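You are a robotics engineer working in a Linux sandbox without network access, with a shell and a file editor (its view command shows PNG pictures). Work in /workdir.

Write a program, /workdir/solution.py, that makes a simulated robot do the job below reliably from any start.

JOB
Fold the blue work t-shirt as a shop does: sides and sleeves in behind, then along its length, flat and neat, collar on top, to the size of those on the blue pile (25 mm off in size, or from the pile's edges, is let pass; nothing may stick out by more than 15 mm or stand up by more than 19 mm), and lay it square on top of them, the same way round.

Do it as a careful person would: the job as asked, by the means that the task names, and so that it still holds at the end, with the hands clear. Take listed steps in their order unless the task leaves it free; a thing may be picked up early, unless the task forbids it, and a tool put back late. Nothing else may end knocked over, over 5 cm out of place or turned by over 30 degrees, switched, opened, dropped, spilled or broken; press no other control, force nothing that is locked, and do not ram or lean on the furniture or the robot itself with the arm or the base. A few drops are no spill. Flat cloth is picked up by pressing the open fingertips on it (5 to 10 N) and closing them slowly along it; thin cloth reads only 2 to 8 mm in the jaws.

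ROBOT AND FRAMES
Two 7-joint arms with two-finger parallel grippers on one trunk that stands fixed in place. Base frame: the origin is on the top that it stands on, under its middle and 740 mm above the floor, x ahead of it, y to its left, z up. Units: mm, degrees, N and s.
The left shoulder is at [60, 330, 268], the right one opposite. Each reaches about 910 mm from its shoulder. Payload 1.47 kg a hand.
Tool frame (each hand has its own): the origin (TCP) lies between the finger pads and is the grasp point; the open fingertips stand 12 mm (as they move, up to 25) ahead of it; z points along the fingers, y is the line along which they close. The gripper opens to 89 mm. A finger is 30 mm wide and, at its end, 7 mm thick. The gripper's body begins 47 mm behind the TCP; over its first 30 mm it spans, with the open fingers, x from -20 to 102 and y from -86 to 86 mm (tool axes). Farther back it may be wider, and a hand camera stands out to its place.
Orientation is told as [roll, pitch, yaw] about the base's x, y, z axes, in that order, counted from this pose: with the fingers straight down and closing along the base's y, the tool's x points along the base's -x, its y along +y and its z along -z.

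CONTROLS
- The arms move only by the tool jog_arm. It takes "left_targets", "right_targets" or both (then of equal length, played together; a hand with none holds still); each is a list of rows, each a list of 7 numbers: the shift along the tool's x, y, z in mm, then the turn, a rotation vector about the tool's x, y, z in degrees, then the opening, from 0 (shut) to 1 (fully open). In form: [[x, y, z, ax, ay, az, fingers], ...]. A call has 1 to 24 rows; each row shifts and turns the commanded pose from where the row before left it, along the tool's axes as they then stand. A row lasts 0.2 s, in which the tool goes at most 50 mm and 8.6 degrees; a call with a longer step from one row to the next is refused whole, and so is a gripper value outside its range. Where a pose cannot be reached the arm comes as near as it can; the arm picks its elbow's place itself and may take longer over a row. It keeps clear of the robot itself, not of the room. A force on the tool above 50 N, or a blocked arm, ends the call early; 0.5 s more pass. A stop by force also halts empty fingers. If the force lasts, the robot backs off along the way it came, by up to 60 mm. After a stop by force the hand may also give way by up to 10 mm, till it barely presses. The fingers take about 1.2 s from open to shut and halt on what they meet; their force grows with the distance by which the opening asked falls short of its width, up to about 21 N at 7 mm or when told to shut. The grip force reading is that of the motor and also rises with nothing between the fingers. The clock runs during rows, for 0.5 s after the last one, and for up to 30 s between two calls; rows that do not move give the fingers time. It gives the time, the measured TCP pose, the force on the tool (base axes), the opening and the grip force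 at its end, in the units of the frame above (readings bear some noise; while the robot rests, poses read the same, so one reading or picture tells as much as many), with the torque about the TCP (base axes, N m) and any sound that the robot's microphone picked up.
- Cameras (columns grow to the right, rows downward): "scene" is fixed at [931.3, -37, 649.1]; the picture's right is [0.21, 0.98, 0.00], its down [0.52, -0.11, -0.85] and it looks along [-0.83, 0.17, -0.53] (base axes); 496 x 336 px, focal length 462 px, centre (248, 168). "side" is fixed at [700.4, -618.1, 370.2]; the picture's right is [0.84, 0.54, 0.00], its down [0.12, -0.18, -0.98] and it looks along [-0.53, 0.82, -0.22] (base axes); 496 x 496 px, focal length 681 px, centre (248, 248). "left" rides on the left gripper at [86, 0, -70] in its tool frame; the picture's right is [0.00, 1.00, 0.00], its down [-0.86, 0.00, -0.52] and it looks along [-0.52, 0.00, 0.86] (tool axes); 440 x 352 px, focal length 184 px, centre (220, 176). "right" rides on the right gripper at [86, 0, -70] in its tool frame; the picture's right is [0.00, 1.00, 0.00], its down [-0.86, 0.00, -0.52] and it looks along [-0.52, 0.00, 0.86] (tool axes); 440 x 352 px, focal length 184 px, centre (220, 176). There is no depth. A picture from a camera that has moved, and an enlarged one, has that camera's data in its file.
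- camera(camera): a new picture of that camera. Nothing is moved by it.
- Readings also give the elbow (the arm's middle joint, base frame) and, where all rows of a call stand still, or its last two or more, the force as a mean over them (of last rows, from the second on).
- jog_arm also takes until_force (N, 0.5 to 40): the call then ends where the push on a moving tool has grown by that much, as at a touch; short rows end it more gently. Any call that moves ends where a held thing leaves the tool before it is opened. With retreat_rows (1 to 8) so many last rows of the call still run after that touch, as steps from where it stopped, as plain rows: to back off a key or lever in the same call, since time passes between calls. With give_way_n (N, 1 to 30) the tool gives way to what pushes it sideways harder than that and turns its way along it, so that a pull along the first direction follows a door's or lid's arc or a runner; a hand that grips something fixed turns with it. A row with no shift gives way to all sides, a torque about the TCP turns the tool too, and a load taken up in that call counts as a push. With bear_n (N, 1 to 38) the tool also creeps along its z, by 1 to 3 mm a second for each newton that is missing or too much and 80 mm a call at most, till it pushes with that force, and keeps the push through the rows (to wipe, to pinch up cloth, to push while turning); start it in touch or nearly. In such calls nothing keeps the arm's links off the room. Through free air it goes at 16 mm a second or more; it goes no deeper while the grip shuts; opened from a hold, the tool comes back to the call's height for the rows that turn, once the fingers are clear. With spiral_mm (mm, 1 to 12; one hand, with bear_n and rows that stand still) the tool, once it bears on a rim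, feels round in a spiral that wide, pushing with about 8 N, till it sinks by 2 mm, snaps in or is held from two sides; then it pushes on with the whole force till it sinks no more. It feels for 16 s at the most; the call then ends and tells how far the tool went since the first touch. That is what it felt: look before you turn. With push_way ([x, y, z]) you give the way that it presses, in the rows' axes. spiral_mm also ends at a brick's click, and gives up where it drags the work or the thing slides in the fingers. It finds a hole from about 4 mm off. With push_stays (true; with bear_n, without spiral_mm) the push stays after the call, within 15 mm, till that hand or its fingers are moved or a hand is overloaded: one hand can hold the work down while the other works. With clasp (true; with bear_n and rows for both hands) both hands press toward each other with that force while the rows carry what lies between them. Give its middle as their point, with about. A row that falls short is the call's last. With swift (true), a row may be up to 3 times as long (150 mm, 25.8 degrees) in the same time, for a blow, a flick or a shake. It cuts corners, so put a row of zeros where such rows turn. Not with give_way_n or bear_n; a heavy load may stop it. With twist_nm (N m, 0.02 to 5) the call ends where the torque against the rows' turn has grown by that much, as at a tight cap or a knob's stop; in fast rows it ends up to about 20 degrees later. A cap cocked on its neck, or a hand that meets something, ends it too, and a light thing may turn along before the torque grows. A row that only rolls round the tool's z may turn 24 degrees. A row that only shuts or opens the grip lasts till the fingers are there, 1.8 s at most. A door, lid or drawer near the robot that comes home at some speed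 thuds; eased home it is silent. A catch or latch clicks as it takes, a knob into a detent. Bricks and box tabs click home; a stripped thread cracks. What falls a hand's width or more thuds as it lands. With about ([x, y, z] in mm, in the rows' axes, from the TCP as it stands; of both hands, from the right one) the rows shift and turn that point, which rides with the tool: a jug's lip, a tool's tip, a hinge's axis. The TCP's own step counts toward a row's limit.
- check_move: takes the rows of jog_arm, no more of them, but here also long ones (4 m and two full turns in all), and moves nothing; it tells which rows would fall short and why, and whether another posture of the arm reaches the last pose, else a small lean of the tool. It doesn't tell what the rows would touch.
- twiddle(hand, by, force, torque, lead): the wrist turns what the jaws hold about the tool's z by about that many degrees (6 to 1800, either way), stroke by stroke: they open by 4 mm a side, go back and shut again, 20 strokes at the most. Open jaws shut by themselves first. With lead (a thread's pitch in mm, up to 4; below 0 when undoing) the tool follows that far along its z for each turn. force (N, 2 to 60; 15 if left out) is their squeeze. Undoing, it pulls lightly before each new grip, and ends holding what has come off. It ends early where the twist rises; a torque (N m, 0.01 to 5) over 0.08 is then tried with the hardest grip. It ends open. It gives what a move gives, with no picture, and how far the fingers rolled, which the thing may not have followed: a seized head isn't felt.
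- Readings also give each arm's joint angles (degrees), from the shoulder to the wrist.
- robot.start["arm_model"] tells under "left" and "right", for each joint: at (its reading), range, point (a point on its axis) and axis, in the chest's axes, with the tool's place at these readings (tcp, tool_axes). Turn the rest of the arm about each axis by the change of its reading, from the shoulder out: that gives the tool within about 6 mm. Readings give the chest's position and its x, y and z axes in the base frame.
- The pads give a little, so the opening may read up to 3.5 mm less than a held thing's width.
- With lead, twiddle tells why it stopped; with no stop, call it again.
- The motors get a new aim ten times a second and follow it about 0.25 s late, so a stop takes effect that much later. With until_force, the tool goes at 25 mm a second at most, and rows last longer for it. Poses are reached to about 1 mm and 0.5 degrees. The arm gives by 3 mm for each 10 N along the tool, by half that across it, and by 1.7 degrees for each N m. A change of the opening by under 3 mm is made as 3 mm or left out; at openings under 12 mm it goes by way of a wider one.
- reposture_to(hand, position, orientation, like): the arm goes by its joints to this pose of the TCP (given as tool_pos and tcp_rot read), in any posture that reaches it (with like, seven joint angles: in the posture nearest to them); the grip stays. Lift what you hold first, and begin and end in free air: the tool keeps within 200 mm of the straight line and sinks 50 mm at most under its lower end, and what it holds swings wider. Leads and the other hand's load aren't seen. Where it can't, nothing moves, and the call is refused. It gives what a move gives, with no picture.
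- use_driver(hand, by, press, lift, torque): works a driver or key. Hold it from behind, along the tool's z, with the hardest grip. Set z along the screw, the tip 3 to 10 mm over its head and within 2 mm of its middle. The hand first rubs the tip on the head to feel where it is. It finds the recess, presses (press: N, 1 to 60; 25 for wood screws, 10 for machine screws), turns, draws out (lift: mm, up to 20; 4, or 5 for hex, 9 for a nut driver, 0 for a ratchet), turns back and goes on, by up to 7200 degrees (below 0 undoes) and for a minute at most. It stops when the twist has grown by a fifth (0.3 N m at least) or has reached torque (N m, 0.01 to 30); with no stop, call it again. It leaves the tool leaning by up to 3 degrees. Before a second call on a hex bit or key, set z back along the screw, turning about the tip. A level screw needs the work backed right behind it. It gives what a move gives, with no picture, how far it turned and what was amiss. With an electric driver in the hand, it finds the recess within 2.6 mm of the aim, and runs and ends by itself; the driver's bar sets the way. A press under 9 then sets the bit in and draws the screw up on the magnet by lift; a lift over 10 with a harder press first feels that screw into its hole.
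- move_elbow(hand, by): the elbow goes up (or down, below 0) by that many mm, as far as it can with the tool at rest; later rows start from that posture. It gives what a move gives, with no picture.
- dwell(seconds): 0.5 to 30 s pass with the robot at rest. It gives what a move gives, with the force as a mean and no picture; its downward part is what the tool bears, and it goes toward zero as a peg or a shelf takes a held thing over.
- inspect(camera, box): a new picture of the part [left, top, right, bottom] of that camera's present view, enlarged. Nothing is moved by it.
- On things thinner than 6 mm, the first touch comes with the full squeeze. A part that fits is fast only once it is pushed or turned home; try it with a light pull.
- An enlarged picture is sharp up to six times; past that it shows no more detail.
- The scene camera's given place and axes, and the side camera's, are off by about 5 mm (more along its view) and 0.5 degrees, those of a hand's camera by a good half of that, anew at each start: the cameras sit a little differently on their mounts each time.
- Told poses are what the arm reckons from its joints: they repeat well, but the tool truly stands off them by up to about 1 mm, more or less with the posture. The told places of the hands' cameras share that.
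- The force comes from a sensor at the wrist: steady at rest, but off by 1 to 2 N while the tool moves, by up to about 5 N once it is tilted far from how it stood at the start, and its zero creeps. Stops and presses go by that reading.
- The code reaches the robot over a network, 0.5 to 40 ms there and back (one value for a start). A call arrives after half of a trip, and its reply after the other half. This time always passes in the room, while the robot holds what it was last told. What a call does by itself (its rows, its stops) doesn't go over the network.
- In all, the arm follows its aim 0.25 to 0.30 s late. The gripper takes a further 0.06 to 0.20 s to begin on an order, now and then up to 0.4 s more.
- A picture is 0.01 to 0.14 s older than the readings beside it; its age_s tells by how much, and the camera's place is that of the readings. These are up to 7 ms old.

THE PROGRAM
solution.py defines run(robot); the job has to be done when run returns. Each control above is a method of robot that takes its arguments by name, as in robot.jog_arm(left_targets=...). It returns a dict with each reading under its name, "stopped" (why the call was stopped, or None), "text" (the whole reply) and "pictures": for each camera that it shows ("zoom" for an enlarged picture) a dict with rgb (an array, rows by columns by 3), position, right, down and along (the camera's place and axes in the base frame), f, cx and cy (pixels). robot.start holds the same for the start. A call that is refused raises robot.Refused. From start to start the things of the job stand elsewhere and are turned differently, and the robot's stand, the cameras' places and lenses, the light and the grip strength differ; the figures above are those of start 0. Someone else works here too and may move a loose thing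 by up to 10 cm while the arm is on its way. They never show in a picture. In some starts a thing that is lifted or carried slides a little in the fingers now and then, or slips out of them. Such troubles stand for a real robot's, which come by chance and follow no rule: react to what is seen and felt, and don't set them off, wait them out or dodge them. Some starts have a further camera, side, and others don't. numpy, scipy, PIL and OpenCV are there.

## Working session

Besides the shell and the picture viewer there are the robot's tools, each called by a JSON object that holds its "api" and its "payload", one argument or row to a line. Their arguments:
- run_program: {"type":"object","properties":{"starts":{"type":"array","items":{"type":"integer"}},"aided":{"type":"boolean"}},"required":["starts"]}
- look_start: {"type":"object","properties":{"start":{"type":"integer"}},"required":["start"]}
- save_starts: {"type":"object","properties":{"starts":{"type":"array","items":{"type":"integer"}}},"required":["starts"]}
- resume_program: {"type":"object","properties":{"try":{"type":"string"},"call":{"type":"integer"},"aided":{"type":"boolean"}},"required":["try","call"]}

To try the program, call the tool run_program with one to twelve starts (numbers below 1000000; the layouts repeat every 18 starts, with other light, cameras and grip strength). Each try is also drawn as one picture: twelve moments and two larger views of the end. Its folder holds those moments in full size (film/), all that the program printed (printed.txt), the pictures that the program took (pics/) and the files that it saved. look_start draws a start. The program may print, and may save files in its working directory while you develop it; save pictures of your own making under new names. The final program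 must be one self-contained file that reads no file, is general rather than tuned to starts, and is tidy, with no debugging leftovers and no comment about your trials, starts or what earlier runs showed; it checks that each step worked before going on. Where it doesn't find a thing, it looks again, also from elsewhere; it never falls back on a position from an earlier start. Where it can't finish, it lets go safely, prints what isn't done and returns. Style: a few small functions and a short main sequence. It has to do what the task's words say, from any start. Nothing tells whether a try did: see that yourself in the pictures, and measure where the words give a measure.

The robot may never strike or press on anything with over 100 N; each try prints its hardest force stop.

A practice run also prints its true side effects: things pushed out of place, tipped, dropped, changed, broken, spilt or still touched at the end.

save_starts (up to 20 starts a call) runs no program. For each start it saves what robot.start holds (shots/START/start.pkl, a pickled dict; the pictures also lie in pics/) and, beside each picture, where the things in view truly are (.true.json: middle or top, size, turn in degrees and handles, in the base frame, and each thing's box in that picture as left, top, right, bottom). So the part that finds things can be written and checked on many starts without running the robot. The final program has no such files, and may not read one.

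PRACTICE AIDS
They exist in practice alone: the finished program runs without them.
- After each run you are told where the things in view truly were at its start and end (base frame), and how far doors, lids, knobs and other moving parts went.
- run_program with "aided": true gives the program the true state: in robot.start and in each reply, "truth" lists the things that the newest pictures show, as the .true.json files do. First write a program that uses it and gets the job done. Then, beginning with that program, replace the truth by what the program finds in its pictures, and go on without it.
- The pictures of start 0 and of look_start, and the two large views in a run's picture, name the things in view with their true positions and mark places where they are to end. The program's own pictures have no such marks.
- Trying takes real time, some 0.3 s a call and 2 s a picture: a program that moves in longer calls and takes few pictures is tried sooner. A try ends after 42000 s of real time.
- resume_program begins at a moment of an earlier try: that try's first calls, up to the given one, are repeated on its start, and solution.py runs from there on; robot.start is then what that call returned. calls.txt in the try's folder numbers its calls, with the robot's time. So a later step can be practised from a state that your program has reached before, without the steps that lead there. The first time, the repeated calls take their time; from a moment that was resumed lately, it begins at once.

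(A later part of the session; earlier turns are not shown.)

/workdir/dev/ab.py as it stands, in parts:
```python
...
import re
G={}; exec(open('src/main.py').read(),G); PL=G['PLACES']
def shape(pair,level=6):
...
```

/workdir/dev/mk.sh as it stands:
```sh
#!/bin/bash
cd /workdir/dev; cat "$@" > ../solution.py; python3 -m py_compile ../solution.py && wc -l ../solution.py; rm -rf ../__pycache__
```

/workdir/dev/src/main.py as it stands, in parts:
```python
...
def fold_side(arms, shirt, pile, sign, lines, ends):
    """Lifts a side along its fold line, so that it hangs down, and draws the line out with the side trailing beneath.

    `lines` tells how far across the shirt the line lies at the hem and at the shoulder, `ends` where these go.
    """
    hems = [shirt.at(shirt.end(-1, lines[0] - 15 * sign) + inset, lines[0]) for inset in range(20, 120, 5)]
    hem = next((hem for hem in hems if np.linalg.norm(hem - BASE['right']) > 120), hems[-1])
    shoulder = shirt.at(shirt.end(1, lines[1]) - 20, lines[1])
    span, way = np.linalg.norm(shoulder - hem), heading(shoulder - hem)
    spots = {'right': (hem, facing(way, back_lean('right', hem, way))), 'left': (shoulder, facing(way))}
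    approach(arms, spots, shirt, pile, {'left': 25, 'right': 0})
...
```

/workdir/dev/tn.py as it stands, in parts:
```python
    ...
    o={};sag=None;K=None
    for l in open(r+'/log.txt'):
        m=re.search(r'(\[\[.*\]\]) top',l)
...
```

```bash
cd /workdir/dev; grep -H -E 'TENSION|TROUBLE|REFUSED|OUTLINE|short' ../runs/027_*/log.txt | sed 's#../runs/027_start##; s#/log.txt##' | cut -c1-160; python3 me.py 27; cp o.png o1.png
```

```text
234:TENSION fold_wall_side 0.82 span 619
234:TENSION fold_wall_side 1.37 span 631
234:TENSION fold_front_side 2.41 span 639
234:TENSION fold_front_side 2.41 span 639
234:OUTLINE [-190. -138.] [188. 155.] pushed [-24.   9.]
235:TENSION fold_wall_side 0.51 span 622
235:TENSION fold_wall_side 1.98 span 640
235:TENSION fold_front_side 2.26 span 637
235:TENSION fold_front_side 2.26 span 637
235:OUTLINE [-191. -136.] [173. 143.] pushed [52.  0.]
236:TENSION fold_wall_side 1.73 span 606
236:TENSION fold_wall_side 1.73 span 606
236:TENSION fold_front_side 1.7 span 634
236:TENSION fold_front_side 1.7 span 634
236:OUTLINE [-195. -150.] [180. 153.] pushed [70.  4.]
237:TENSION fold_wall_side 0.65 span 616
237:TENSION fold_wall_side 1.28 span 631
237:TENSION fold_front_side 1.74 span 630
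237:TENSION fold_front_side 1.74 span 630
237:OUTLINE [-179. -142.] [191. 144.] pushed [75.  6.]
238:TENSION fold_wall_side 1.15 span 637
238:TENSION fold_wall_side 1.89 span 642
238:TENSION fold_front_side 2.58 span 646
238:TENSION fold_front_side 2.58 span 646
238:OUTLINE [-179. -155.] [184. 135.] pushed [-7.  4.]
239:TENSION fold_wall_side 0.61 span 624
239:TENSION fold_wall_side 1.77 span 637
239:TENSION fold_front_side 2.17 span 636
239:TENSION fold_front_side 2.17 span 636
239:OUTLINE [-179. -143.] [175. 143.] pushed [75. 22.]
240:TENSION fold_wall_side 0.58 span 620
240:TENSION fold_wall_side 2.37 span 638
240:TENSION fold_front_side 2.24 span 648
240:TENSION fold_front_side 2.24 span 648
240:OUTLINE [-192. -136.] [180. 155.] pushed [ 78. -10.]
241:TENSION fold_wall_side 0.52 span 617
241:TENSION fold_wall_side 1.76 span 637
241:TENSION fold_front_side 2.24 span 641
241:TENSION fold_front_side 2.24 span 641
241:OUTLINE [-176. -143.] [183. 142.] pushed [64. 14.]
242:TENSION fold_wall_side 0.72 span 596
242:TENSION fold_wall_side 2.23 span 609
242:TENSION fold_front_side 1.44 span 634
242:TENSION fold_front_side 1.44 span 634
242:OUTLINE [-191. -145.] [180. 137.] pushed [70.  9.]
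243:TENSION fold_wall_side 1.26 span 629
243:TENSION fold_wall_side 1.26 span 629
243:TENSION fold_front_side 2.0 span 637
243:TENSION fold_front_side 2.0 span 637
243:OUTLINE [-187. -152.] [187. 136.] pushed [80.  1.]
244:TENSION fold_wall_side 0.77 span 622
244:TENSION fold_wall_side 1.52 span 634
244:TENSION fold_front_side 1.99 span 635
244:TENSION fold_front_side 1.99 span 635
244:OUTLINE [-185. -149.] [184. 134.] pushed [56. 17.]
245:TENSION fold_wall_side 0.64 span 597
245:TENSION fold_wall_side 0.92 span 613
245:TENSION fold_front_side 2.02 span 630
245:TENSION fold_front_side 2.02 span 630
245:OUTLINE [-177. -135.] [177. 163.] pushed [52. 16.]
234  W294 [-157,137] L381 [-191,190] | -133/132 -137/130 -144/132 -154/137 -154/133 | fold -190 -187 -180 | (130,-169) (139,152) (-145,138) (-126,-183) (-13,158) top 33
235  W279 [-142,137] L368 [-191,177] | -132/133 -129/132 -135/132 -140/135 -141/137 | fold -189 -190 -187 | (129,-178) (128,158) (-139,147) (-125,-181) (1,152) top 38
236  W303 [-151,152] L375 [-196,179] | -134/134 -133/137 -142/144 -149/150 -150/149 | fold -193 -195 -193 | (127,-184) (139,152) (-147,133) (-120,-184) (-2,155) top 31
237  W288 [-145,143] L375 [-177,198] | -135/127 -134/129 -136/131 -142/140 -144/143 | fold -172 -177 -171 | (129,-162) (146,164) (-138,155) (-125,-164) (-0,173) top 31
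238  W294 [-136,158] L360 [-174,186] | -129/133 -129/143 -130/150 -135/156 -136/156 | fold -171 -174 -170 | (126,-172) (159,151) (-117,145) (-111,-175) (42,166) top 33
239  W288 [-140,148] L358 [-179,179] | -132/130 -131/132 -131/135 -139/145 -137/145 | fold -173 -178 -176 | (151,153) (-128,146) (-122,-167) (122,-176) (34,160) top 36
240  W292 [-153,139] L375 [-191,184] | -133/132 -132/133 -142/135 -151/136 -152/138 | fold -187 -191 -187 | (127,-182) (131,161) (-147,137) (-116,-184) (12,156) top 32
241  W285 [-142,143] L366 [-175,191] | -137/129 -136/132 -133/139 -141/143 -140/140 | fold -171 -174 -172 | (133,-166) (132,176) (-130,161) (-125,-164) (9,174) top 33
242  W283 [-136,147] L368 [-192,176] | -135/131 -132/130 -135/133 -135/143 -136/147 | fold -183 -192 -190 | (139,148) (-129,158) (-127,-169) (125,-183) (7,163) top 33
243  W290 [-134,156] L375 [-184,191] | -131/137 -129/138 -129/146 -133/153 -134/156 | fold -179 -183 -180 | (132,-174) (149,165) (-132,152) (-120,-168) (18,167) top 31
244  W286 [-136,150] L373 [-184,189] | -133/131 -132/129 -131/138 -135/144 -136/146 | fold -174 -182 -176 | (146,162) (-128,155) (-123,-166) (125,-171) (18,168) top 37
245  W300 [-164,136] L360 [-176,184] | -134/128 -139/127 -153/127 -160/129 -157/134 | fold -176 -174 -169 | (106,186) (-120,162) (-124,-171) (111,-168) (29,167) top 31
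```

View /workdir/dev/o1.png

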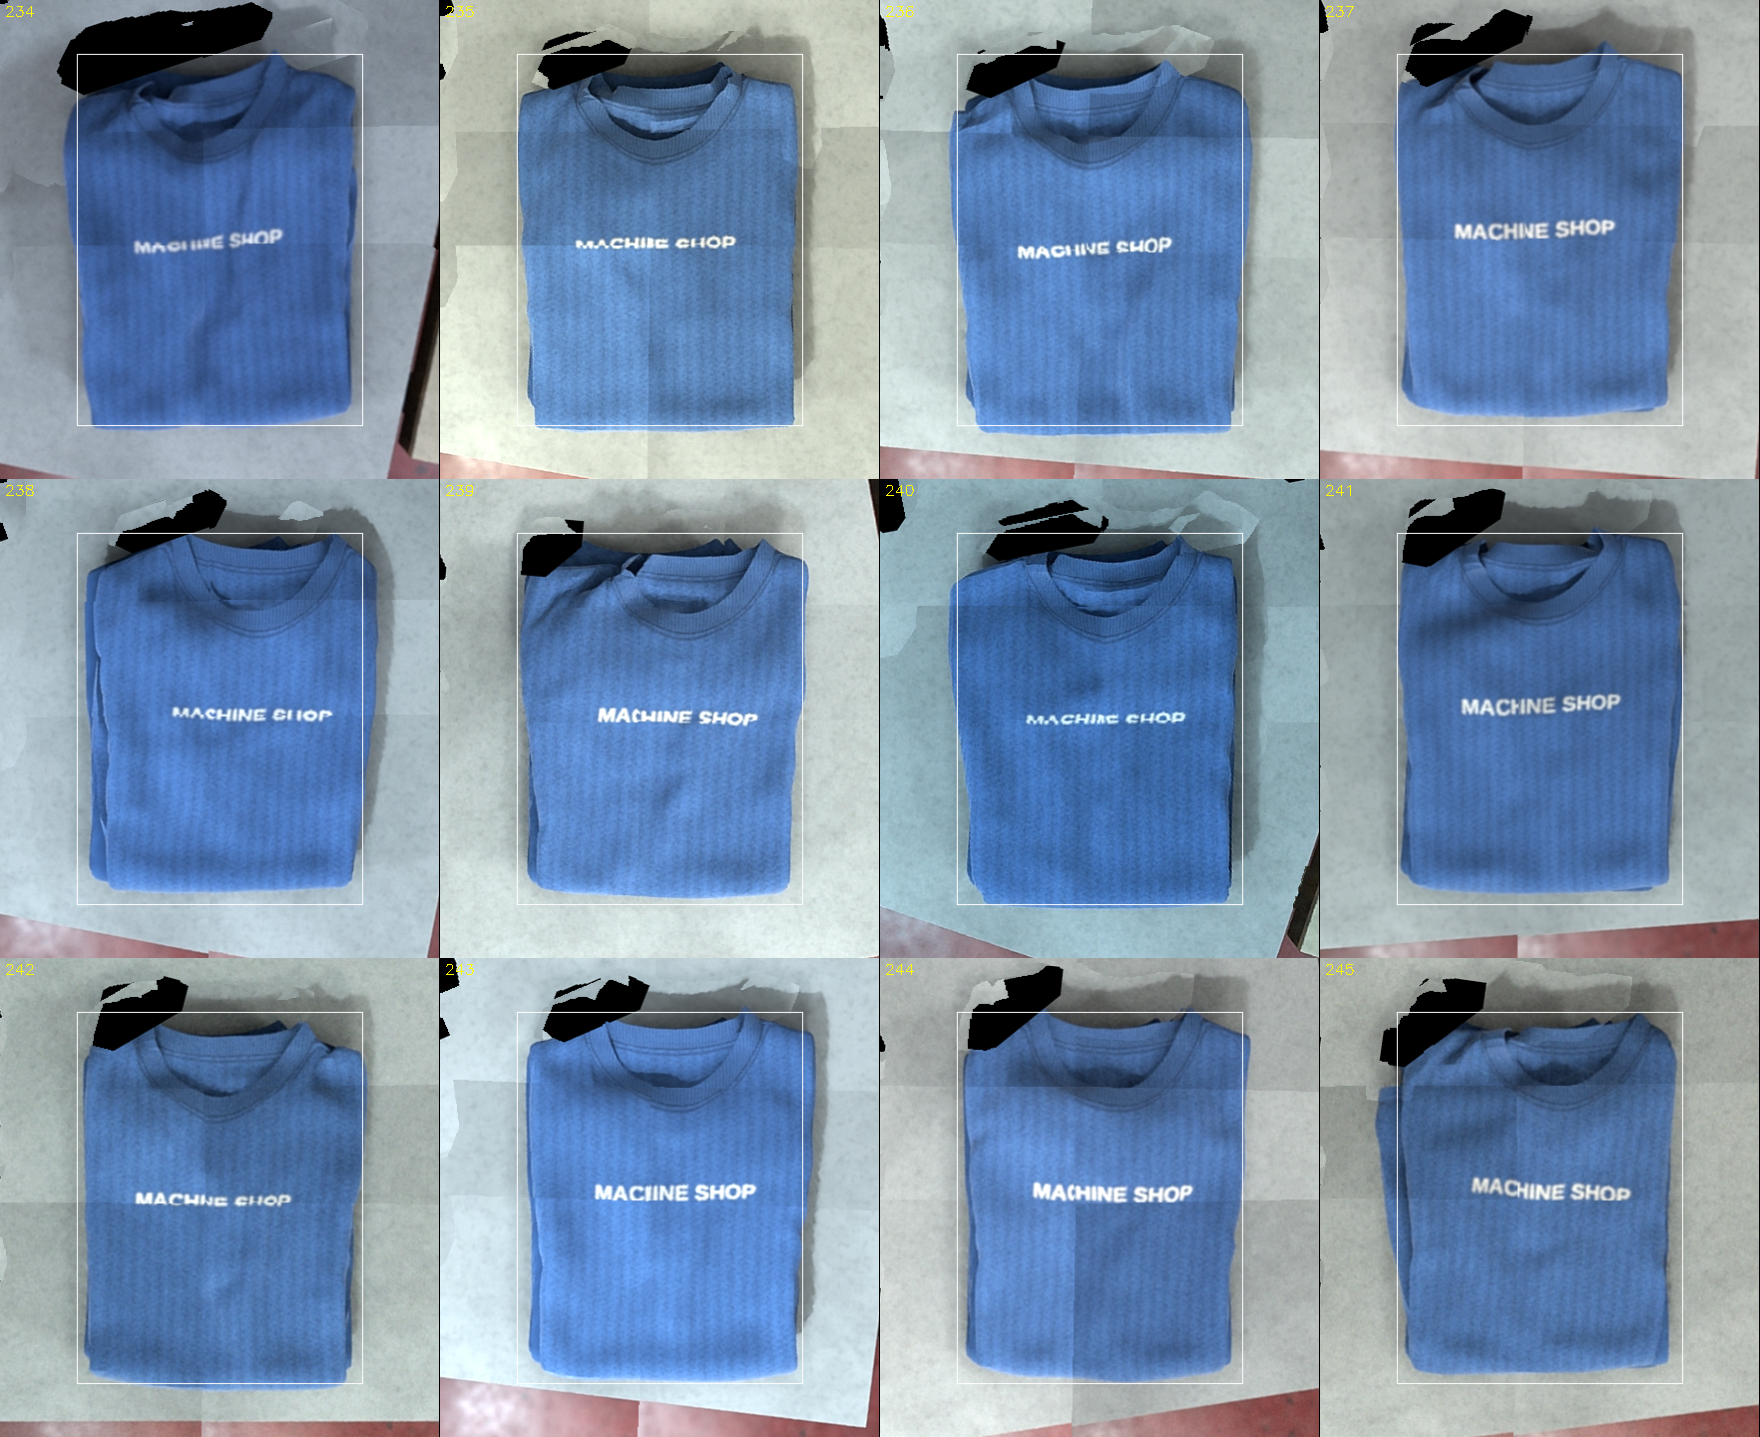

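```bash
cd /workdir/dev; ls -la --time-style=full-iso ../solution.py ../runs/027_start234 ../runs/027_start245 | cut -c20-; tail -2 ../runs/027_start245/log.txt | cut -c1-200; grep -H -E 'SHIRT|PUSH|DRAPE|PILE' ../runs/027_start{238,245,234,236}/log.txt | sed 's#../runs/027_start##; s#/log.txt##' | cut -c1-190
```

```text
agent 41465 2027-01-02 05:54:58.976019787 +0000 ../solution.py

4:

t agent    4096 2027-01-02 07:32:31.416266633 +0000 .
t agent    4096 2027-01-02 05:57:40.396026595 +0000 ..
t agent    2393 1970-01-01 00:00:00.000000000 +0000 calls.txt
t agent    4096 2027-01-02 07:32:31.388266632 +0000 film
t agent 1426290 1970-01-01 00:00:00.000000000 +0000 film.png
t agent   21521 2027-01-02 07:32:14.152265905 +0000 log.txt
t agent    4096 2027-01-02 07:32:14.145703308 +0000 pics
t agent       0 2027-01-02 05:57:04.829251930 +0000 printed.txt
t agent   41465 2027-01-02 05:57:04.326218450 +0000 solution.py
t agent 2791324 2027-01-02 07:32:14.156819776 +0000 stereo.pkl

5:

t agent    4096 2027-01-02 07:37:59.040280452 +0000 .
t agent    4096 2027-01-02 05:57:40.396026595 +0000 ..
t agent    2626 1970-01-01 00:00:00.000000000 +0000 calls.txt
t agent    4096 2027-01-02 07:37:59.016280451 +0000 film
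t agent 1400884 1970-01-01 00:00:00.000000000 +0000 film.png
t agent   23157 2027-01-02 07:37:42.376279749 +0000 log.txt
t agent    4096 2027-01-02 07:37:42.361439516 +0000 pics
t agent      55 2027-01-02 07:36:21.112276321 +0000 printed.txt
t agent   41465 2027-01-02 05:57:33.697892618 +0000 solution.py
t agent 2791324 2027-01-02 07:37:42.380279749 +0000 stereo.pkl
131 stereo t278.4 r6008 |l [789, -138, 224] F[-0.8, 0.3, 0.2] w88.8 q[-32, 8, 16, 114, 24, 33, -49] |r [350, -300, 220] F[-0.6, -0.8, 0.4] w26.8 q[-1, -11, 47, 140, 40, 9, -35]  
   pic 132 left [[693, 25, 45], [849, 8, 44], [693, -28, 57], [810, 1, 45], [812, 65, 41]] top 70.0 pile[762, -98, 29]/-7 pile[769, -94, 9]/-9
238:PILE [715.4 -89.7] 3.4 268 351
238:PUSH [-47.   6.]
238:PILE [766.2 -78.5] 11.7 268 351
238:PILE [768.4 -74.8] 11.8 268 351
238:SHIRT [ 410. -206.] 9.8 W [241. 239. 235. 294. 318. 223.] F [ -74.  -99. -121. -138. -155. -165.] umax 608.0 room 43 fold_wall_side
238:PILE [766.4 -78.6] 11.5 268 351
238:SHIRT [ 390. -135.] 5.8 W [128. 120. 120. 121. 121. 118.] F [-176. -190. -203. -213. -223. -230.] umax 586.0 room 41 fold_front_side
238:PILE [766.  -77.1] 11.5 268 351
238:SHIRT [ 397. -218.] 1.2 W [133. 142. 142. 139. 135. 132.] F [-119. -116. -112. -103. -105. -106.] umax 588.0 room 40 bring_pile
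238:PUSH [40. -2.]
238:PILE [729.3 -86.9] 11.4 268 351
238:SHIRT [ 396. -217.] 0.8 W [129. 139. 140. 138. 135. 132.] F [-123. -119. -115. -104. -105. -104.] umax 586.0 room 4 lay_on_pile
238:DRAPE span 126 [(66, -5), (60, -7), (48, -10), (48, -13), (48, -5), (52, -7)]
245:PILE [766.9 -82.8] -6.5 267 348
245:PUSH [-30.  16.]
245:PILE [798.4 -80. ] 5.6 267 348
245:PILE [797.8 -79.9] 5.9 267 348
245:SHIRT [ 419. -208.] 10.7 W [182. 246. 240. 241. 320. 230.] F [ -66.  -92. -108. -138. -157. -157.] umax 608.0 room 66 fold_wall_side
245:PILE [798.1 -80. ] 5.6 267 348
245:SHIRT [ 376. -141.] 5.7 W [124. 120. 117. 118. 128. 121.] F [-170. -184. -197. -208. -218. -215.] umax 564.0 room 93 fold_front_side
245:PILE [798.3 -79.8] 5.6 267 348
245:SHIRT [ 391. -206.] 4.8 W [129. 138. 135. 138. 133. 129.] F [-112. -108. -108. -105. -108. -116.] umax 576.0 room 82 bring_pile
245:PUSH [82.  4.]
245:PILE [714.8 -91.5] 8.7 267 348
245:SHIRT [ 391. -206.] 4.8 W [128. 140. 135. 138. 135. 130.] F [-112. -107. -108. -105. -108. -118.] umax 576.0 room -1 lay_on_pile
245:DRAPE span 115 [(66, -6), (58, -3), (48, -17), (48, -26), (48, -21), (48, -16)]
245:PUSH [-52. -16.]
234:PILE [697.8 -66.3] 0.4 272 352
234:PUSH [-77.  11.]
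234:PILE [768.1 -53.8] 13.1 272 352
234:PILE [768.8 -54.1] 13.1 272 352
234:SHIRT [ 413. -225.] 6.6 W [241. 241. 238. 302. 322. 192.] F [ -80.  -96. -110. -124. -135. -141.] umax 604.0 room 51 fold_wall_side
234:PILE [768.4 -54.1] 12.8 272 352
234:SHIRT [ 387. -148.] 4.1 W [120. 114. 112. 115. 123. 127.] F [-175. -185. -195. -202. -210. -215.] umax 582.0 room 54 fold_front_side
234:PILE [767.9 -54. ] 13.0 272 352
234:SHIRT [ 390. -204.] 2.8 W [128. 131. 132. 131. 128. 124.] F [-129. -126. -126. -128. -131. -138.] umax 586.0 room 53 bring_pile
234:PUSH [53. -2.]
234:PILE [716.7 -69.2] 12.8 272 352
234:SHIRT [ 389. -204.] 2.8 W [128. 131. 132. 131. 128. 125.] F [-129. -126. -126. -127. -130. -138.] umax 586.0 room 0 lay_on_pile
234:DRAPE span 130 [(62, -4), (56, -6), (48, -20), (48, -23), (48, -14), (48, -8)]
236:PILE [ 785.6 -117.7] 2.5 272 358
236:PILE [ 786.  -117.4] 1.9 272 358
236:SHIRT [ 421. -233.] 5.8 W [241. 242. 241. 302. 314. 159.] F [ -77.  -92. -103. -116. -126. -127.] umax 614.0 room 47 fold_wall_side
236:PILE [ 785.5 -117.2] 2.5 272 358
236:SHIRT [ 390. -139.] 4.0 W [110. 118. 119. 114. 115. 106.] F [-185. -195. -204. -211. -218. -223.] umax 588.0 room 58 fold_front_side
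236:PILE [ 785.7 -117.3] 2.8 272 358
236:SHIRT [ 387. -196.] 4.4 W [128. 132. 134. 125. 121. 112.] F [-114. -121. -121. -136. -146. -155.] umax 584.0 room 70 bring_pile
236:PUSH [70.  4.]
236:PILE [ 716.2 -127.6] 7.9 272 358
236:SHIRT [ 387. -196.] 4.5 W [129. 132. 134. 125. 121. 112.] F [-114. -121. -121. -136. -146. -155.] umax 586.0 room -3 lay_on_pile
236:DRAPE span 127 [(60, -4), (54, -5), (48, -29), (48, -35), (48, -28), (48, -21)]
236:PUSH [-70.  -4.]
```

```bash
cd /workdir/dev; time python3 hm.py 27 end; cp o.png o2.png
```

```text
27/234 end top 33 med 22 p99 32  (-61,113,6) (65,111,7) (-60,76,25) (-27,78,14) (-13,158,2)
27/235 end top 38 med 23 p99 38  (-70,111,4) (50,103,9) (-68,56,31) (3,83,6) (1,152,2)
27/236 end top 31 med 23 p99 30  (-50,106,7) (37,95,8) (-24,86,20) (25,77,17) (-2,155,2)
27/237 end top 31 med 18 p99 26  (-65,131,4) (81,119,4) (-57,90,19) (21,75,9) (-0,173,2)
27/238 end top 33 med 17 p99 26  (-38,112,6) (83,125,3) (-58,80,24) (2,75,18) (42,166,2)
27/239 end top 36 med 17 p99 30  (-64,111,2) (56,88,14) (-70,55,29) (12,101,1) (34,160,2)
27/240 end top 32 med 20 p99 30  (-76,109,2) (40,98,6) (-73,61,23) (30,97,8) (12,156,2)
27/241 end top 33 med 14 p99 28  (-59,89,12) (61,119,7) (-46,95,19) (-37,95,10) (9,174,2)
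27/242 end top 33 med 23 p99 34  (-60,105,2) (61,107,6) (-45,85,21) (-9,70,6) (7,163,2)
27/243 end top 31 med 23 p99 34  (-49,109,7) (71,105,5) (-57,84,25) (-8,79,11) (18,167,2)
27/244 end top 37 med 22 p99 34  (-38,114,8) (20,89,5) (-30,98,19) (15,92,6) (18,168,2)
27/245 end top 31 med 18 p99 26  (-84,114,6) (73,116,5) (-77,60,18) (35,103,6) (29,167,2)
real	0m16.803s
user	0m31.084s
sys	0m0.683s
```

View /workdir/dev/o2.png

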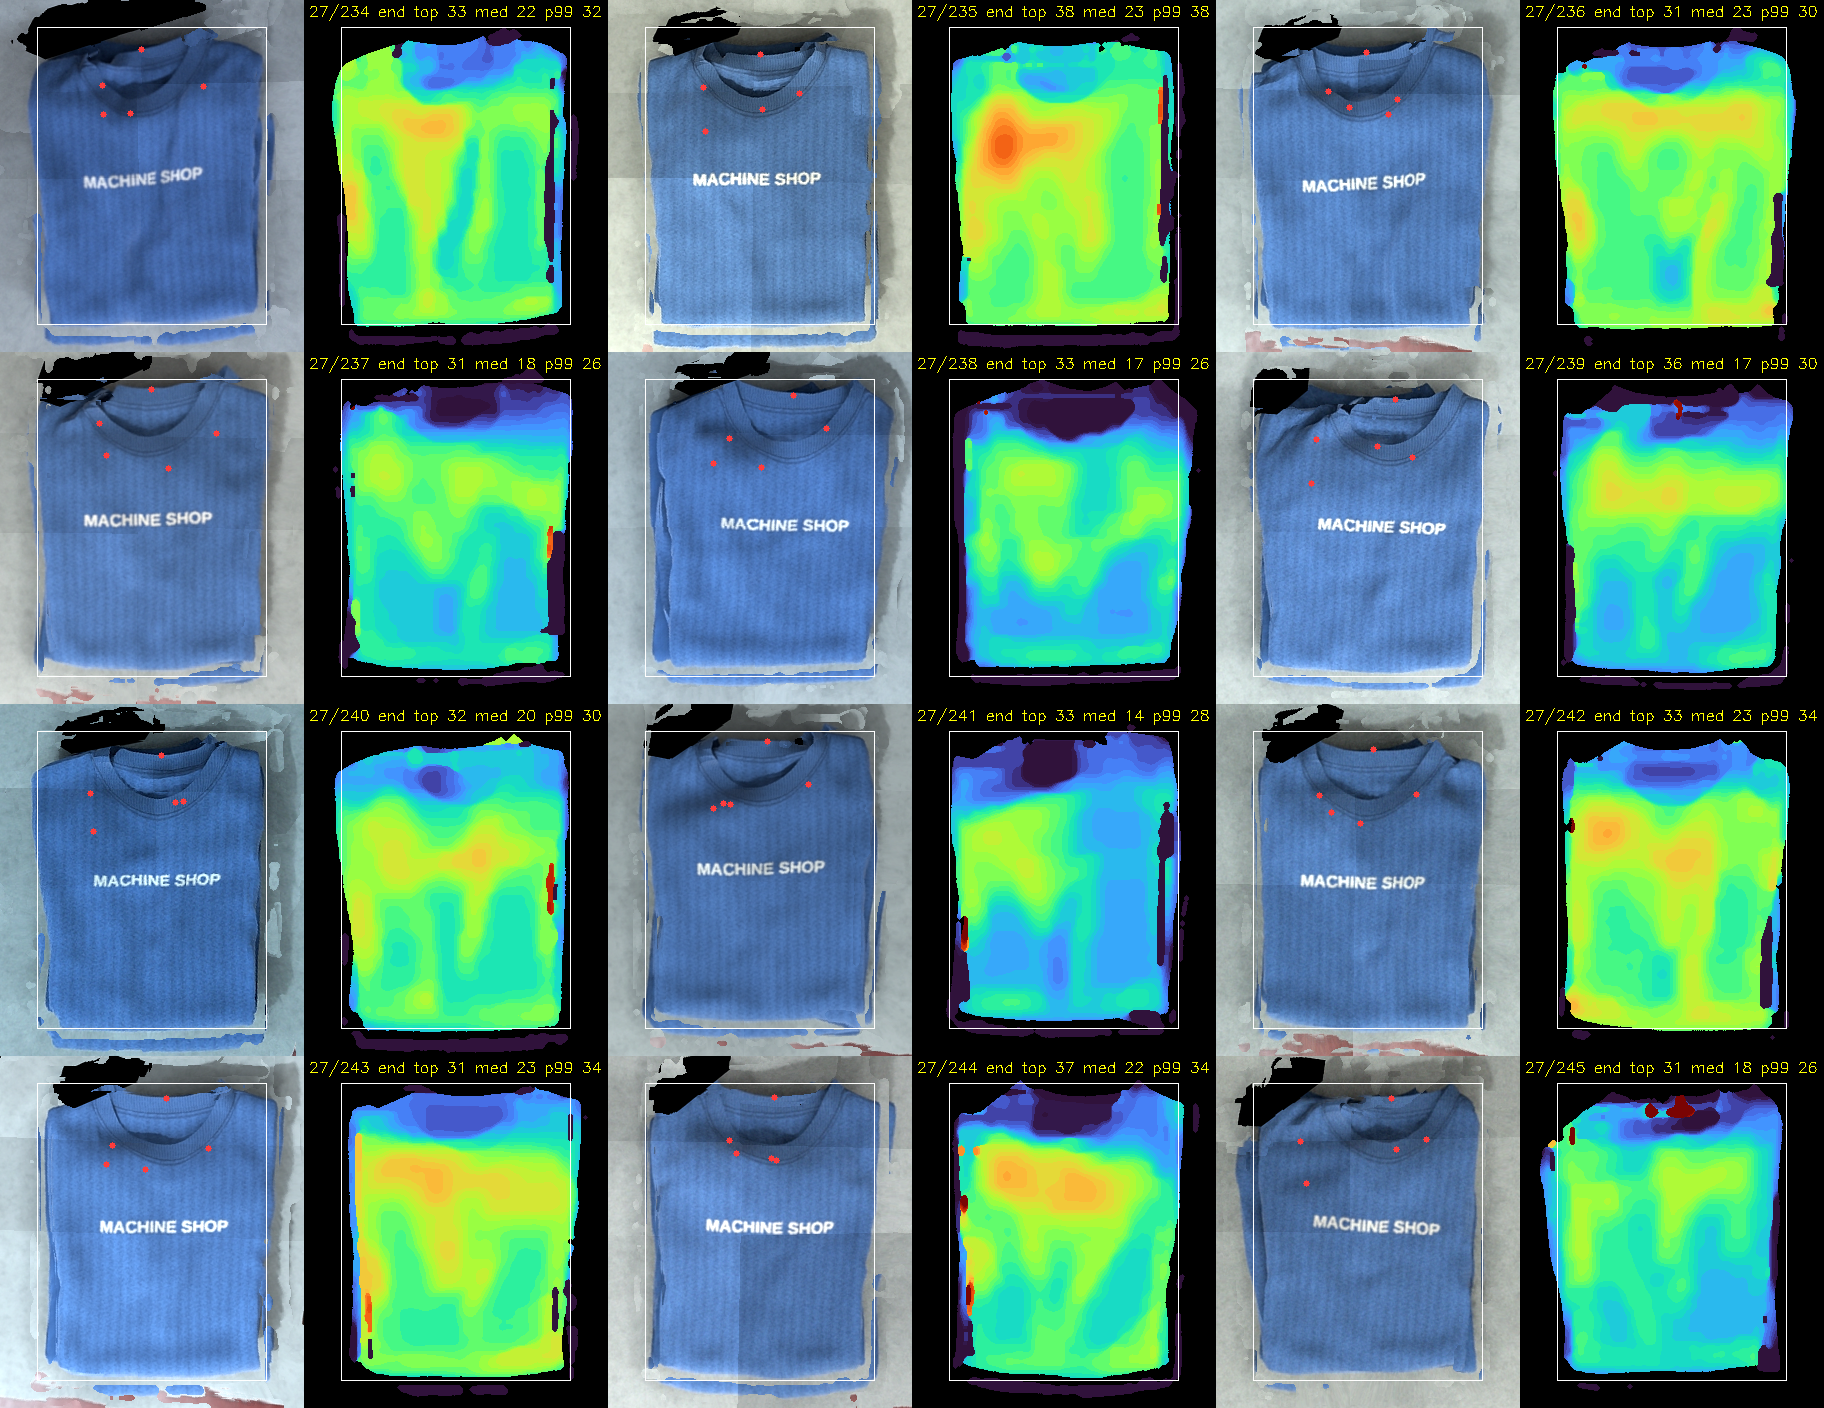

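```bash
cd /workdir/dev; python3 - <<'E'
p='src/main.py'; s=open(p).read()
def rep(a,b):
    global s
    assert s.count(a)==1,(s.count(a),a); s=s.replace(a,b)
rep('''    """Lifts a side along its fold line, so that it hangs down, and draws the line out with the side trailing beneath.
''','''    """Lifts a side along its fold line, pulls the line taut, and draws it out with the hanging side trailing beneath.
''')
open(p,'w').write(s)
E
cp src/main.py src/main_028.py; ./mk.sh src/main.py; awk 'length>125' ../solution.py | wc -l; grep -n -E 'open\(|V\[|print\(' ../solution.py; python3 -m pyflakes ../solution.py 2>&1 | head
```

```text
710 ../solution.py
0
321:def find_print(colours, mask):
353:        shirt = Shape(mask, *find_print(colours, mask))
683:    return np.array(pile.local(PLACES[mask])), *find_print(colours, mask)
703:            print(f"Not done: the shirt overhangs the pile's edge by {overhang:.0f} mm")
705:            print('Not done: the shirt does not lie face up and square with the pile')
708:        print('Not done:', trouble)
python3.13: No module named pyflakes
```

{"api": "run_program", "payload": {
  "starts": [246,247,248,249,250,251,252,253,254,255,256,257]
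}}

```text
start 246: the program ran to its end; ended at 263 s after 115 calls; force stops 0; side effects: none; picture: runs/028_start246/film.png
truly, at the start (base frame, mm): blue work t-shirt middle [285.0, 129.0, 17.0], its own corners (two of the hem, then the upper outer ends) [[261.0, -74.0, 2.0], [306.0, 104.0, 6.0], [307.0, 22.0, 1.0], [88.0, -69.0, 3.0]], the middle of its top edge [84.0, 146.0, 6.0], 29% lying open; folded blue t-shirt middle [637.0, 475.0, 29.0], turned 33.0 degrees; folded blue t-shirt middle [631.0, 474.0, 9.0], turned 31.0 degrees
truly, at the end (base frame, mm): blue work t-shirt middle [648.0, 452.0, 51.0], its own corners (two of the hem, then the upper outer ends) [[563.0, 530.0, 42.0], [632.0, 577.0, 47.0], [550.0, 517.0, 60.0], [605.0, 546.0, 46.0]], the middle of its top edge [568.0, 615.0, 41.0], 28% lying open; folded blue t-shirt middle [641.0, 459.0, 29.0], turned 32.0 degrees; folded blue t-shirt middle [640.0, 460.0, 9.0], turned 30.0 degrees

start 247: the program ran to its end; ended at 241 s after 103 calls; force stops 0; side effects: none; picture: runs/028_start247/film.png
truly, at the start (base frame, mm): blue work t-shirt middle [286.0, 141.0, 17.0], its own corners (two of the hem, then the upper outer ends) [[286.0, -64.0, 2.0], [311.0, 119.0, 6.0], [321.0, 38.0, 1.0], [113.0, -78.0, 3.0]], the middle of its top edge [85.0, 135.0, 6.0], 29% lying open; folded blue t-shirt middle [594.0, 529.0, 29.0], turned 43.0 degrees; folded blue t-shirt middle [589.0, 532.0, 9.0], turned 41.0 degrees
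truly, at the end (base frame, mm): blue work t-shirt middle [617.0, 518.0, 51.0], its own corners (two of the hem, then the upper outer ends) [[465.0, 564.0, 42.0], [549.0, 615.0, 48.0], [512.0, 561.0, 65.0], [616.0, 612.0, 51.0]], the middle of its top edge [497.0, 635.0, 41.0], 26% lying open; folded blue t-shirt middle [598.0, 528.0, 29.0], turned 46.0 degrees; folded blue t-shirt middle [597.0, 534.0, 9.0], turned 42.0 degrees

start 248: the program ran to its end; ended at 242 s after 108 calls; force stops 0; side effects: none; picture: runs/028_start248/film.png
truly, at the start (base frame, mm): blue work t-shirt middle [322.0, 87.0, 17.0], its own corners (two of the hem, then the upper outer ends) [[314.0, -117.0, 2.0], [345.0, 64.0, 6.0], [352.0, -17.0, 1.0], [140.0, -125.0, 3.0]], the middle of its top edge [121.0, 89.0, 6.0], 29% lying open; folded blue t-shirt middle [616.0, 482.0, 29.0], turned 47.0 degrees; folded blue t-shirt middle [608.0, 481.0, 9.0], turned 45.0 degrees
truly, at the end (base frame, mm): blue work t-shirt middle [624.0, 467.0, 51.0], its own corners (two of the hem, then the upper outer ends) [[514.0, 519.0, 43.0], [630.0, 604.0, 45.0], [539.0, 507.0, 56.0], [551.0, 546.0, 44.0]], the middle of its top edge [497.0, 591.0, 41.0], 28% lying open; folded blue t-shirt middle [614.0, 479.0, 29.0], turned 49.0 degrees; folded blue t-shirt middle [610.0, 480.0, 9.0], turned 46.0 degrees

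start 249: the program ran to its end; ended at 247 s after 110 calls; force stops 0; side effects: none; picture: runs/028_start249/film.png
truly, at the start (base frame, mm): blue work t-shirt middle [320.0, 94.0, 17.0], its own corners (two of the hem, then the upper outer ends) [[307.0, -110.0, 2.0], [343.0, 70.0, 6.0], [348.0, -12.0, 1.0], [133.0, -114.0, 3.0]], the middle of its top edge [119.0, 101.0, 6.0], 29% lying open; folded blue t-shirt middle [587.0, 511.0, 29.0], turned 46.0 degrees; folded blue t-shirt middle [581.0, 512.0, 9.0], turned 43.0 degrees
truly, at the end (base frame, mm): blue work t-shirt middle [586.0, 496.0, 51.0], its own corners (two of the hem, then the upper outer ends) [[471.0, 516.0, 50.0], [524.0, 608.0, 47.0], [480.0, 536.0, 56.0], [521.0, 578.0, 49.0]], the middle of its top edge [464.0, 629.0, 41.0], 28% lying open; folded blue t-shirt middle [586.0, 506.0, 29.0], turned 48.0 degrees; folded blue t-shirt middle [583.0, 509.0, 9.0], turned 45.0 degrees

start 250: the program ran to its end; ended at 233 s after 109 calls; force stops 0; side effects: none; picture: runs/028_start250/film.png
truly, at the start (base frame, mm): blue work t-shirt middle [278.0, 27.0, 17.0], its own corners (two of the hem, then the upper outer ends) [[257.0, -177.0, 2.0], [300.0, 2.0, 6.0], [302.0, -80.0, 1.0], [83.0, -173.0, 3.0]], the middle of its top edge [78.0, 42.0, 6.0], 29% lying open; folded blue t-shirt middle [534.0, 442.0, 29.0], turned 61.0 degrees; folded blue t-shirt middle [529.0, 438.0, 9.0], turned 58.0 degrees
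truly, at the end (base frame, mm): blue work t-shirt middle [554.0, 454.0, 50.0], its own corners (two of the hem, then the upper outer ends) [[442.0, 488.0, 49.0], [464.0, 550.0, 46.0], [447.0, 441.0, 61.0], [456.0, 517.0, 41.0]], the middle of its top edge [432.0, 553.0, 42.0], 27% lying open; folded blue t-shirt middle [542.0, 458.0, 29.0], turned 58.0 degrees; folded blue t-shirt middle [538.0, 458.0, 9.0], turned 55.0 degrees

start 251: the program ran to its end; ended at 240 s after 104 calls; force stops 0; side effects: none; picture: runs/028_start251/film.png
truly, at the start (base frame, mm): blue work t-shirt middle [314.0, 119.0, 17.0], its own corners (two of the hem, then the upper outer ends) [[270.0, -81.0, 2.0], [333.0, 92.0, 6.0], [325.0, 11.0, 1.0], [98.0, -58.0, 3.0]], the middle of its top edge [116.0, 156.0, 6.0], 29% lying open; folded blue t-shirt middle [570.0, 519.0, 29.0], turned 46.0 degrees; folded blue t-shirt middle [563.0, 520.0, 9.0], turned 43.0 degrees
truly, at the end (base frame, mm): blue work t-shirt middle [584.0, 513.0, 50.0], its own corners (two of the hem, then the upper outer ends) [[439.0, 526.0, 41.0], [536.0, 645.0, 44.0], [474.0, 532.0, 59.0], [525.0, 586.0, 51.0]], the middle of its top edge [450.0, 640.0, 41.0], 28% lying open; folded blue t-shirt middle [570.0, 517.0, 29.0], turned 50.0 degrees; folded blue t-shirt middle [564.0, 517.0, 9.0], turned 47.0 degrees

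start 252: the program ran to its end; ended at 250 s after 108 calls; force stops 0; side effects: none; picture: runs/028_start252/film.png
truly, at the start (base frame, mm): blue work t-shirt middle [260.0, -3.0, 17.0], its own corners (two of the hem, then the upper outer ends) [[237.0, -206.0, 2.0], [282.0, -28.0, 6.0], [282.0, -110.0, 1.0], [63.0, -201.0, 3.0]], the middle of its top edge [60.0, 14.0, 6.0], 29% lying open
truly, at the end (base frame, mm): blue work t-shirt middle [575.0, 450.0, 51.0], its own corners (two of the hem, then the upper outer ends) [[476.0, 475.0, 52.0], [505.0, 560.0, 49.0], [478.0, 473.0, 63.0], [481.0, 470.0, 46.0]], the middle of its top edge [422.0, 553.0, 41.0], 29% lying open; folded blue t-shirt middle [557.0, 461.0, 29.0], turned 57.0 degrees; folded blue t-shirt middle [552.0, 460.0, 9.0], turned 54.0 degrees

start 253: the program ran to its end; ended at 235 s after 105 calls; force stops 0; side effects: none; picture: runs/028_start253/film.png
truly, at the start (base frame, mm): blue work t-shirt middle [319.0, 78.0, 17.0], its own corners (two of the hem, then the upper outer ends) [[328.0, -126.0, 2.0], [344.0, 57.0, 6.0], [358.0, -23.0, 1.0], [155.0, -148.0, 3.0]], the middle of its top edge [118.0, 64.0, 6.0], 29% lying open; folded blue t-shirt middle [604.0, 486.0, 29.0], turned 54.0 degrees; folded blue t-shirt middle [593.0, 478.0, 9.0], turned 51.0 degrees
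truly, at the end (base frame, mm): blue work t-shirt middle [605.0, 465.0, 50.0], its own corners (two of the hem, then the upper outer ends) [[443.0, 451.0, 43.0], [520.0, 569.0, 42.0], [510.0, 471.0, 56.0], [512.0, 535.0, 44.0]], the middle of its top edge [476.0, 578.0, 41.0], 29% lying open; folded blue t-shirt middle [598.0, 478.0, 29.0], turned 58.0 degrees; folded blue t-shirt middle [594.0, 479.0, 9.0], turned 55.0 degrees

start 254: the program ran to its end; ended at 239 s after 108 calls; force stops 0; side effects: none; picture: runs/028_start254/film.png
truly, at the start (base frame, mm): blue work t-shirt middle [302.0, 102.0, 17.0], its own corners (two of the hem, then the upper outer ends) [[306.0, -102.0, 2.0], [327.0, 81.0, 6.0], [339.0, 0.0, 1.0], [133.0, -120.0, 3.0]], the middle of its top edge [102.0, 93.0, 6.0], 29% lying open; folded blue t-shirt middle [636.0, 474.0, 29.0], turned 47.0 degrees; folded blue t-shirt middle [628.0, 473.0, 9.0], turned 45.0 degrees
truly, at the end (base frame, mm): blue work t-shirt middle [631.0, 461.0, 51.0], its own corners (two of the hem, then the upper outer ends) [[487.0, 465.0, 43.0], [583.0, 582.0, 42.0], [518.0, 490.0, 56.0], [567.0, 550.0, 43.0]], the middle of its top edge [498.0, 581.0, 41.0], 29% lying open; folded blue t-shirt middle [626.0, 471.0, 29.0], turned 50.0 degrees; folded blue t-shirt middle [622.0, 472.0, 9.0], turned 46.0 degrees

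start 255: the program ran to its end; ended at 243 s after 104 calls; force stops 0; side effects: none; picture: runs/028_start255/film.png
truly, at the start (base frame, mm): blue work t-shirt middle [308.0, 124.0, 17.0], its own corners (two of the hem, then the upper outer ends) [[254.0, -73.0, 2.0], [326.0, 96.0, 6.0], [314.0, 15.0, 1.0], [83.0, -41.0, 3.0]], the middle of its top edge [113.0, 172.0, 6.0], 29% lying open; folded blue t-shirt middle [635.0, 492.0, 29.0], turned 47.0 degrees; folded blue t-shirt middle [628.0, 491.0, 9.0], turned 45.0 degrees
truly, at the end (base frame, mm): blue work t-shirt middle [634.0, 477.0, 50.0], its own corners (two of the hem, then the upper outer ends) [[497.0, 520.0, 45.0], [579.0, 602.0, 45.0], [519.0, 483.0, 63.0], [551.0, 518.0, 48.0]], the middle of its top edge [522.0, 601.0, 41.0], 27% lying open; folded blue t-shirt middle [630.0, 482.0, 29.0], turned 48.0 degrees; folded blue t-shirt middle [627.0, 486.0, 9.0], turned 45.0 degrees

start 256: the program ran to its end; ended at 236 s after 109 calls; force stops 0; side effects: none; picture: runs/028_start256/film.png
truly, at the start (base frame, mm): blue work t-shirt middle [275.0, 92.0, 17.0], its own corners (two of the hem, then the upper outer ends) [[248.0, -110.0, 2.0], [297.0, 67.0, 6.0], [296.0, -15.0, 1.0], [74.0, -101.0, 3.0]], the middle of its top edge [76.0, 114.0, 6.0], 29% lying open; folded blue t-shirt middle [573.0, 436.0, 29.0], turned 48.0 degrees; folded blue t-shirt middle [566.0, 434.0, 9.0], turned 45.0 degrees
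truly, at the end (base frame, mm): blue work t-shirt middle [592.0, 437.0, 50.0], its own corners (two of the hem, then the upper outer ends) [[434.0, 458.0, 43.0], [505.0, 559.0, 44.0], [498.0, 436.0, 60.0], [523.0, 526.0, 56.0]], the middle of its top edge [461.0, 548.0, 41.0], 28% lying open; folded blue t-shirt middle [579.0, 441.0, 29.0], turned 55.0 degrees; folded blue t-shirt middle [573.0, 441.0, 9.0], turned 53.0 degrees

start 257: the program ran to its end; ended at 259 s after 119 calls; force stops 0; side effects: none; picture: runs/028_start257/film.png
truly, at the start (base frame, mm): blue work t-shirt middle [304.0, 94.0, 17.0], its own corners (two of the hem, then the upper outer ends) [[249.0, -103.0, 2.0], [322.0, 66.0, 6.0], [310.0, -15.0, 1.0], [78.0, -70.0, 3.0]], the middle of its top edge [109.0, 143.0, 6.0], 30% lying open; folded blue t-shirt middle [578.0, 531.0, 29.0], turned 36.0 degrees; folded blue t-shirt middle [574.0, 532.0, 9.0], turned 34.0 degrees
truly, at the end (base frame, mm): blue work t-shirt middle [587.0, 496.0, 50.0], its own corners (two of the hem, then the upper outer ends) [[474.0, 573.0, 41.0], [560.0, 624.0, 49.0], [505.0, 567.0, 59.0], [551.0, 602.0, 45.0]], the middle of its top edge [486.0, 644.0, 41.0], 28% lying open; folded blue t-shirt middle [586.0, 508.0, 29.0], turned 33.0 degrees; folded blue t-shirt middle [585.0, 511.0, 9.0], turned 31.0 degrees
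```

```bash
cd /workdir/runs; ls 028_start246 028_start246/pics 028_start246/film; cat 028_start*/printed.txt; tail -12 028_start246/calls.txt; cat ../dev/v.py | head -80
```

```text
028_start246:
calls.txt
film
film.png
pics
printed.txt
solution.py

028_start246/film:
00_0s.png
01_17s.png
02_39s.png
03_53s.png
04_71s.png
05_98s.png
06_116s.png
07_141s.png
08_169s.png
09_190s.png
10_227s.png
11_263s.png

028_start246/pics:
000_left.json
000_left.png
000_right.json
000_right.png
000_scene.json
000_scene.png
000_side.json
000_side.png
003_left.json
003_left.png
005_left.json
005_left.png
007_right.json
007_right.png
016_left.json
016_left.png
019_left.json
019_left.png
021_right.json
021_right.png
025_left.json
025_left.png
043_left.json
043_left.png
046_left.json
046_left.png
048_right.json
048_right.png
052_right.json
052_right.png
053_left.json
053_left.png
065_left.json
065_left.png
067_left.json
067_left.png
070_right.json
070_right.png
074_right.json
074_right.png
075_left.json
075_left.png
085_left.json
085_left.png
087_left.json
087_left.png
090_right.json
090_right.png
098_left.json
098_left.png
100_left.json
100_left.png
102_right.json
102_right.png
107_right.json
107_right.png
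108_left.json
108_left.png
137_left.json
137_left.png
145_left.json
145_left.png
104 237.6 s jog_arm
105 243.8 s jog_arm
106 248.4 s jog_arm
107 251.9 s reposture_to
108 251.9 s camera
109 253.7 s reposture_to
110 255.4 s jog_arm
111 258.5 s jog_arm
112 259.4 s jog_arm
113 260.5 s jog_arm
114 262.9 s reposture_to
115 262.9 s camera
import sys,glob,json,os; sys.path.insert(0,'/workdir/dev')
from lib import *
def runs(): return sorted(glob.glob('/workdir/runs/*'),key=lambda s:int(s.split('/')[-1].split('_')[0]))
def last(): return runs()[-1]
def rd(n): return [r for r in runs() if int(r.split('/')[-1].split('_')[0])==int(n)][0]
def load(f):
    d={k:(np.array(v) if isinstance(v,list) else v) for k,v in json.load(open(f[:-4]+'.json')).items()}
    d['rgb']=np.array(Image.open(f).convert('RGB')); d['name']=os.path.basename(f)[:-4]; return d
def pics(run,first=1):
    return [load(f) for f in sorted(glob.glob(run+'/pics/*.png')) if int(os.path.basename(f)[:3])>=first]
def sheet(ims,n=3,w=520,out='/workdir/dev/o.png',gain=1.25,names=None,asp=0.8):
    h=int(w*asp); T=[]
    for i,im in enumerate(ims):
        s=min(w/im.shape[1],h/im.shape[0]); t=np.zeros((h,w,3),np.uint8)
        r=cv2.resize(im,(int(im.shape[1]*s),int(im.shape[0]*s)),interpolation=cv2.INTER_AREA if s<1 else cv2.INTER_CUBIC); t[:r.shape[0],:r.shape[1]]=np.clip(r*float(gain),0,255)
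        cv2.putText(t,names[i] if names else str(i),(4,16),0,0.5,(255,255,0),1); T.append(t)
    while len(T)%n: T.append(np.zeros_like(T[0]))
    Image.fromarray(np.vstack([np.hstack(T[i:i+n]) for i in range(0,len(T),n)])).save(out)
if __name__=='__main__':
    n=int(sys.argv[1]) if len(sys.argv)>1 else 3; w=int(sys.argv[2]) if len(sys.argv)>2 else 440
    p=pics(rd(sys.argv[3]) if len(sys.argv)>3 else last())
    sheet([q['rgb'] for q in p],n,w,names=[q['name'] for q in p])
def finger_mask(shape,opening=0.3):
    m=np.ones(shape[:2],np.uint8)
    m[312:]=0
    return m
def comp(ps,u=(-180,760),v=(-420,200),res=2,z=2):
    U,V=np.meshgrid(np.arange(u[0],u[1],res),np.arange(v[1],v[0],-res)); P=np.stack([(U-V)*S2,(U+V)*S2,np.full(U.shape,z)],-1)
    out=np.zeros(U.shape+(3,),np.uint8); best=np.full(U.shape,-1e9)
    for p in ps:
        uv=np.nan_to_num(project(p,P),nan=-99).astype(np.float32)-.5
        im=cv2.remap(p['rgb'],uv[...,0],uv[...,1],cv2.INTER_CUBIC); f=im.astype(float)
        ok=(uv[...,0]>0)&(uv[...,0]<p['rgb'].shape[1]-1)&(uv[...,1]>0)&(uv[...,1]<p['rgb'].shape[0]*.88)
        blue=(f[...,2]-f[...,0])/(f.sum(-1)+30)>.1
        sc=np.where(ok,-np.linalg.norm(P-p['position'],axis=-1)-600*((uv[...,1]>200)&(np.abs(uv[...,0]-220)<150)&~blue),-1e8)
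        k=sc>best; out[k]=im[k]; best[k]=sc[k]
    return out
def stage(run,S,pick,n=3,w=600,u=(-180,760),v=(-420,200),z=2,gain=1.2):
    ims=[]
    for s in S:
        P=pics(f'/workdir/runs/{run:03d}_start{s}'); L=[p for p in P if 'left' in p['name']]; R=[p for p in P if 'right' in p['name']]
        res=(u[1]-u[0])/w
        try: ims.append(grid_uv(comp(pick(L,R,P),u,v,res,z),u,v,res,200))
        except IndexError: ims.append(np.zeros((10,10,3),np.uint8))
    sheet(ims,n,w,names=[str(s) for s in S],asp=(v[1]-v[0])/(u[1]-u[0]),gain=gain)
PILES={0:(699,-64,0),1:(771,-83,9),2:(785,-115,2),3:(797,-101,2),4:(713,-97,3),5:(784,-33,-9),6:(794,-86,18),7:(785,-112,-6),8:(783,-107,-1),9:(801,-135,5),10:(776,-104,-9),11:(769,-88,-6),12:(784,-108,-12),13:(794,-46,-2),14:(776,-94,2),15:(776,-54,1),16:(690,-65,16),17:(769,-37,0)}
def pileview(p,s,z,res=.8,half=(220,250),box=True):
    u,v,rot=PILES[s%18] if np.isscalar(s) else s; a=np.radians(rot)
    X,Y=np.meshgrid(np.arange(-half[0],half[0],res),np.arange(half[1],-half[1],-res))
    U=u+X*np.cos(a)-Y*np.sin(a); V=v+X*np.sin(a)+Y*np.cos(a)
    uv=np.nan_to_num(project(p,np.stack([(U-V)*S2,(U+V)*S2,np.full(U.shape,z)],-1)),nan=-99).astype(np.float32)-.5
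    im=cv2.remap(p['rgb'],uv[...,0],uv[...,1],cv2.INTER_CUBIC)
    if box:
        c=lambda x,y:(int((x+half[0])/res),int((half[1]-y)/res))
        cv2.rectangle(im,c(-143,186),c(143,-186),(255,255,0),1); cv2.rectangle(im,c(-168,211),c(168,-211),(255,80,80),1); cv2.rectangle(im,c(-118,161),c(118,-161),(255,80,80),1)
    return im
```

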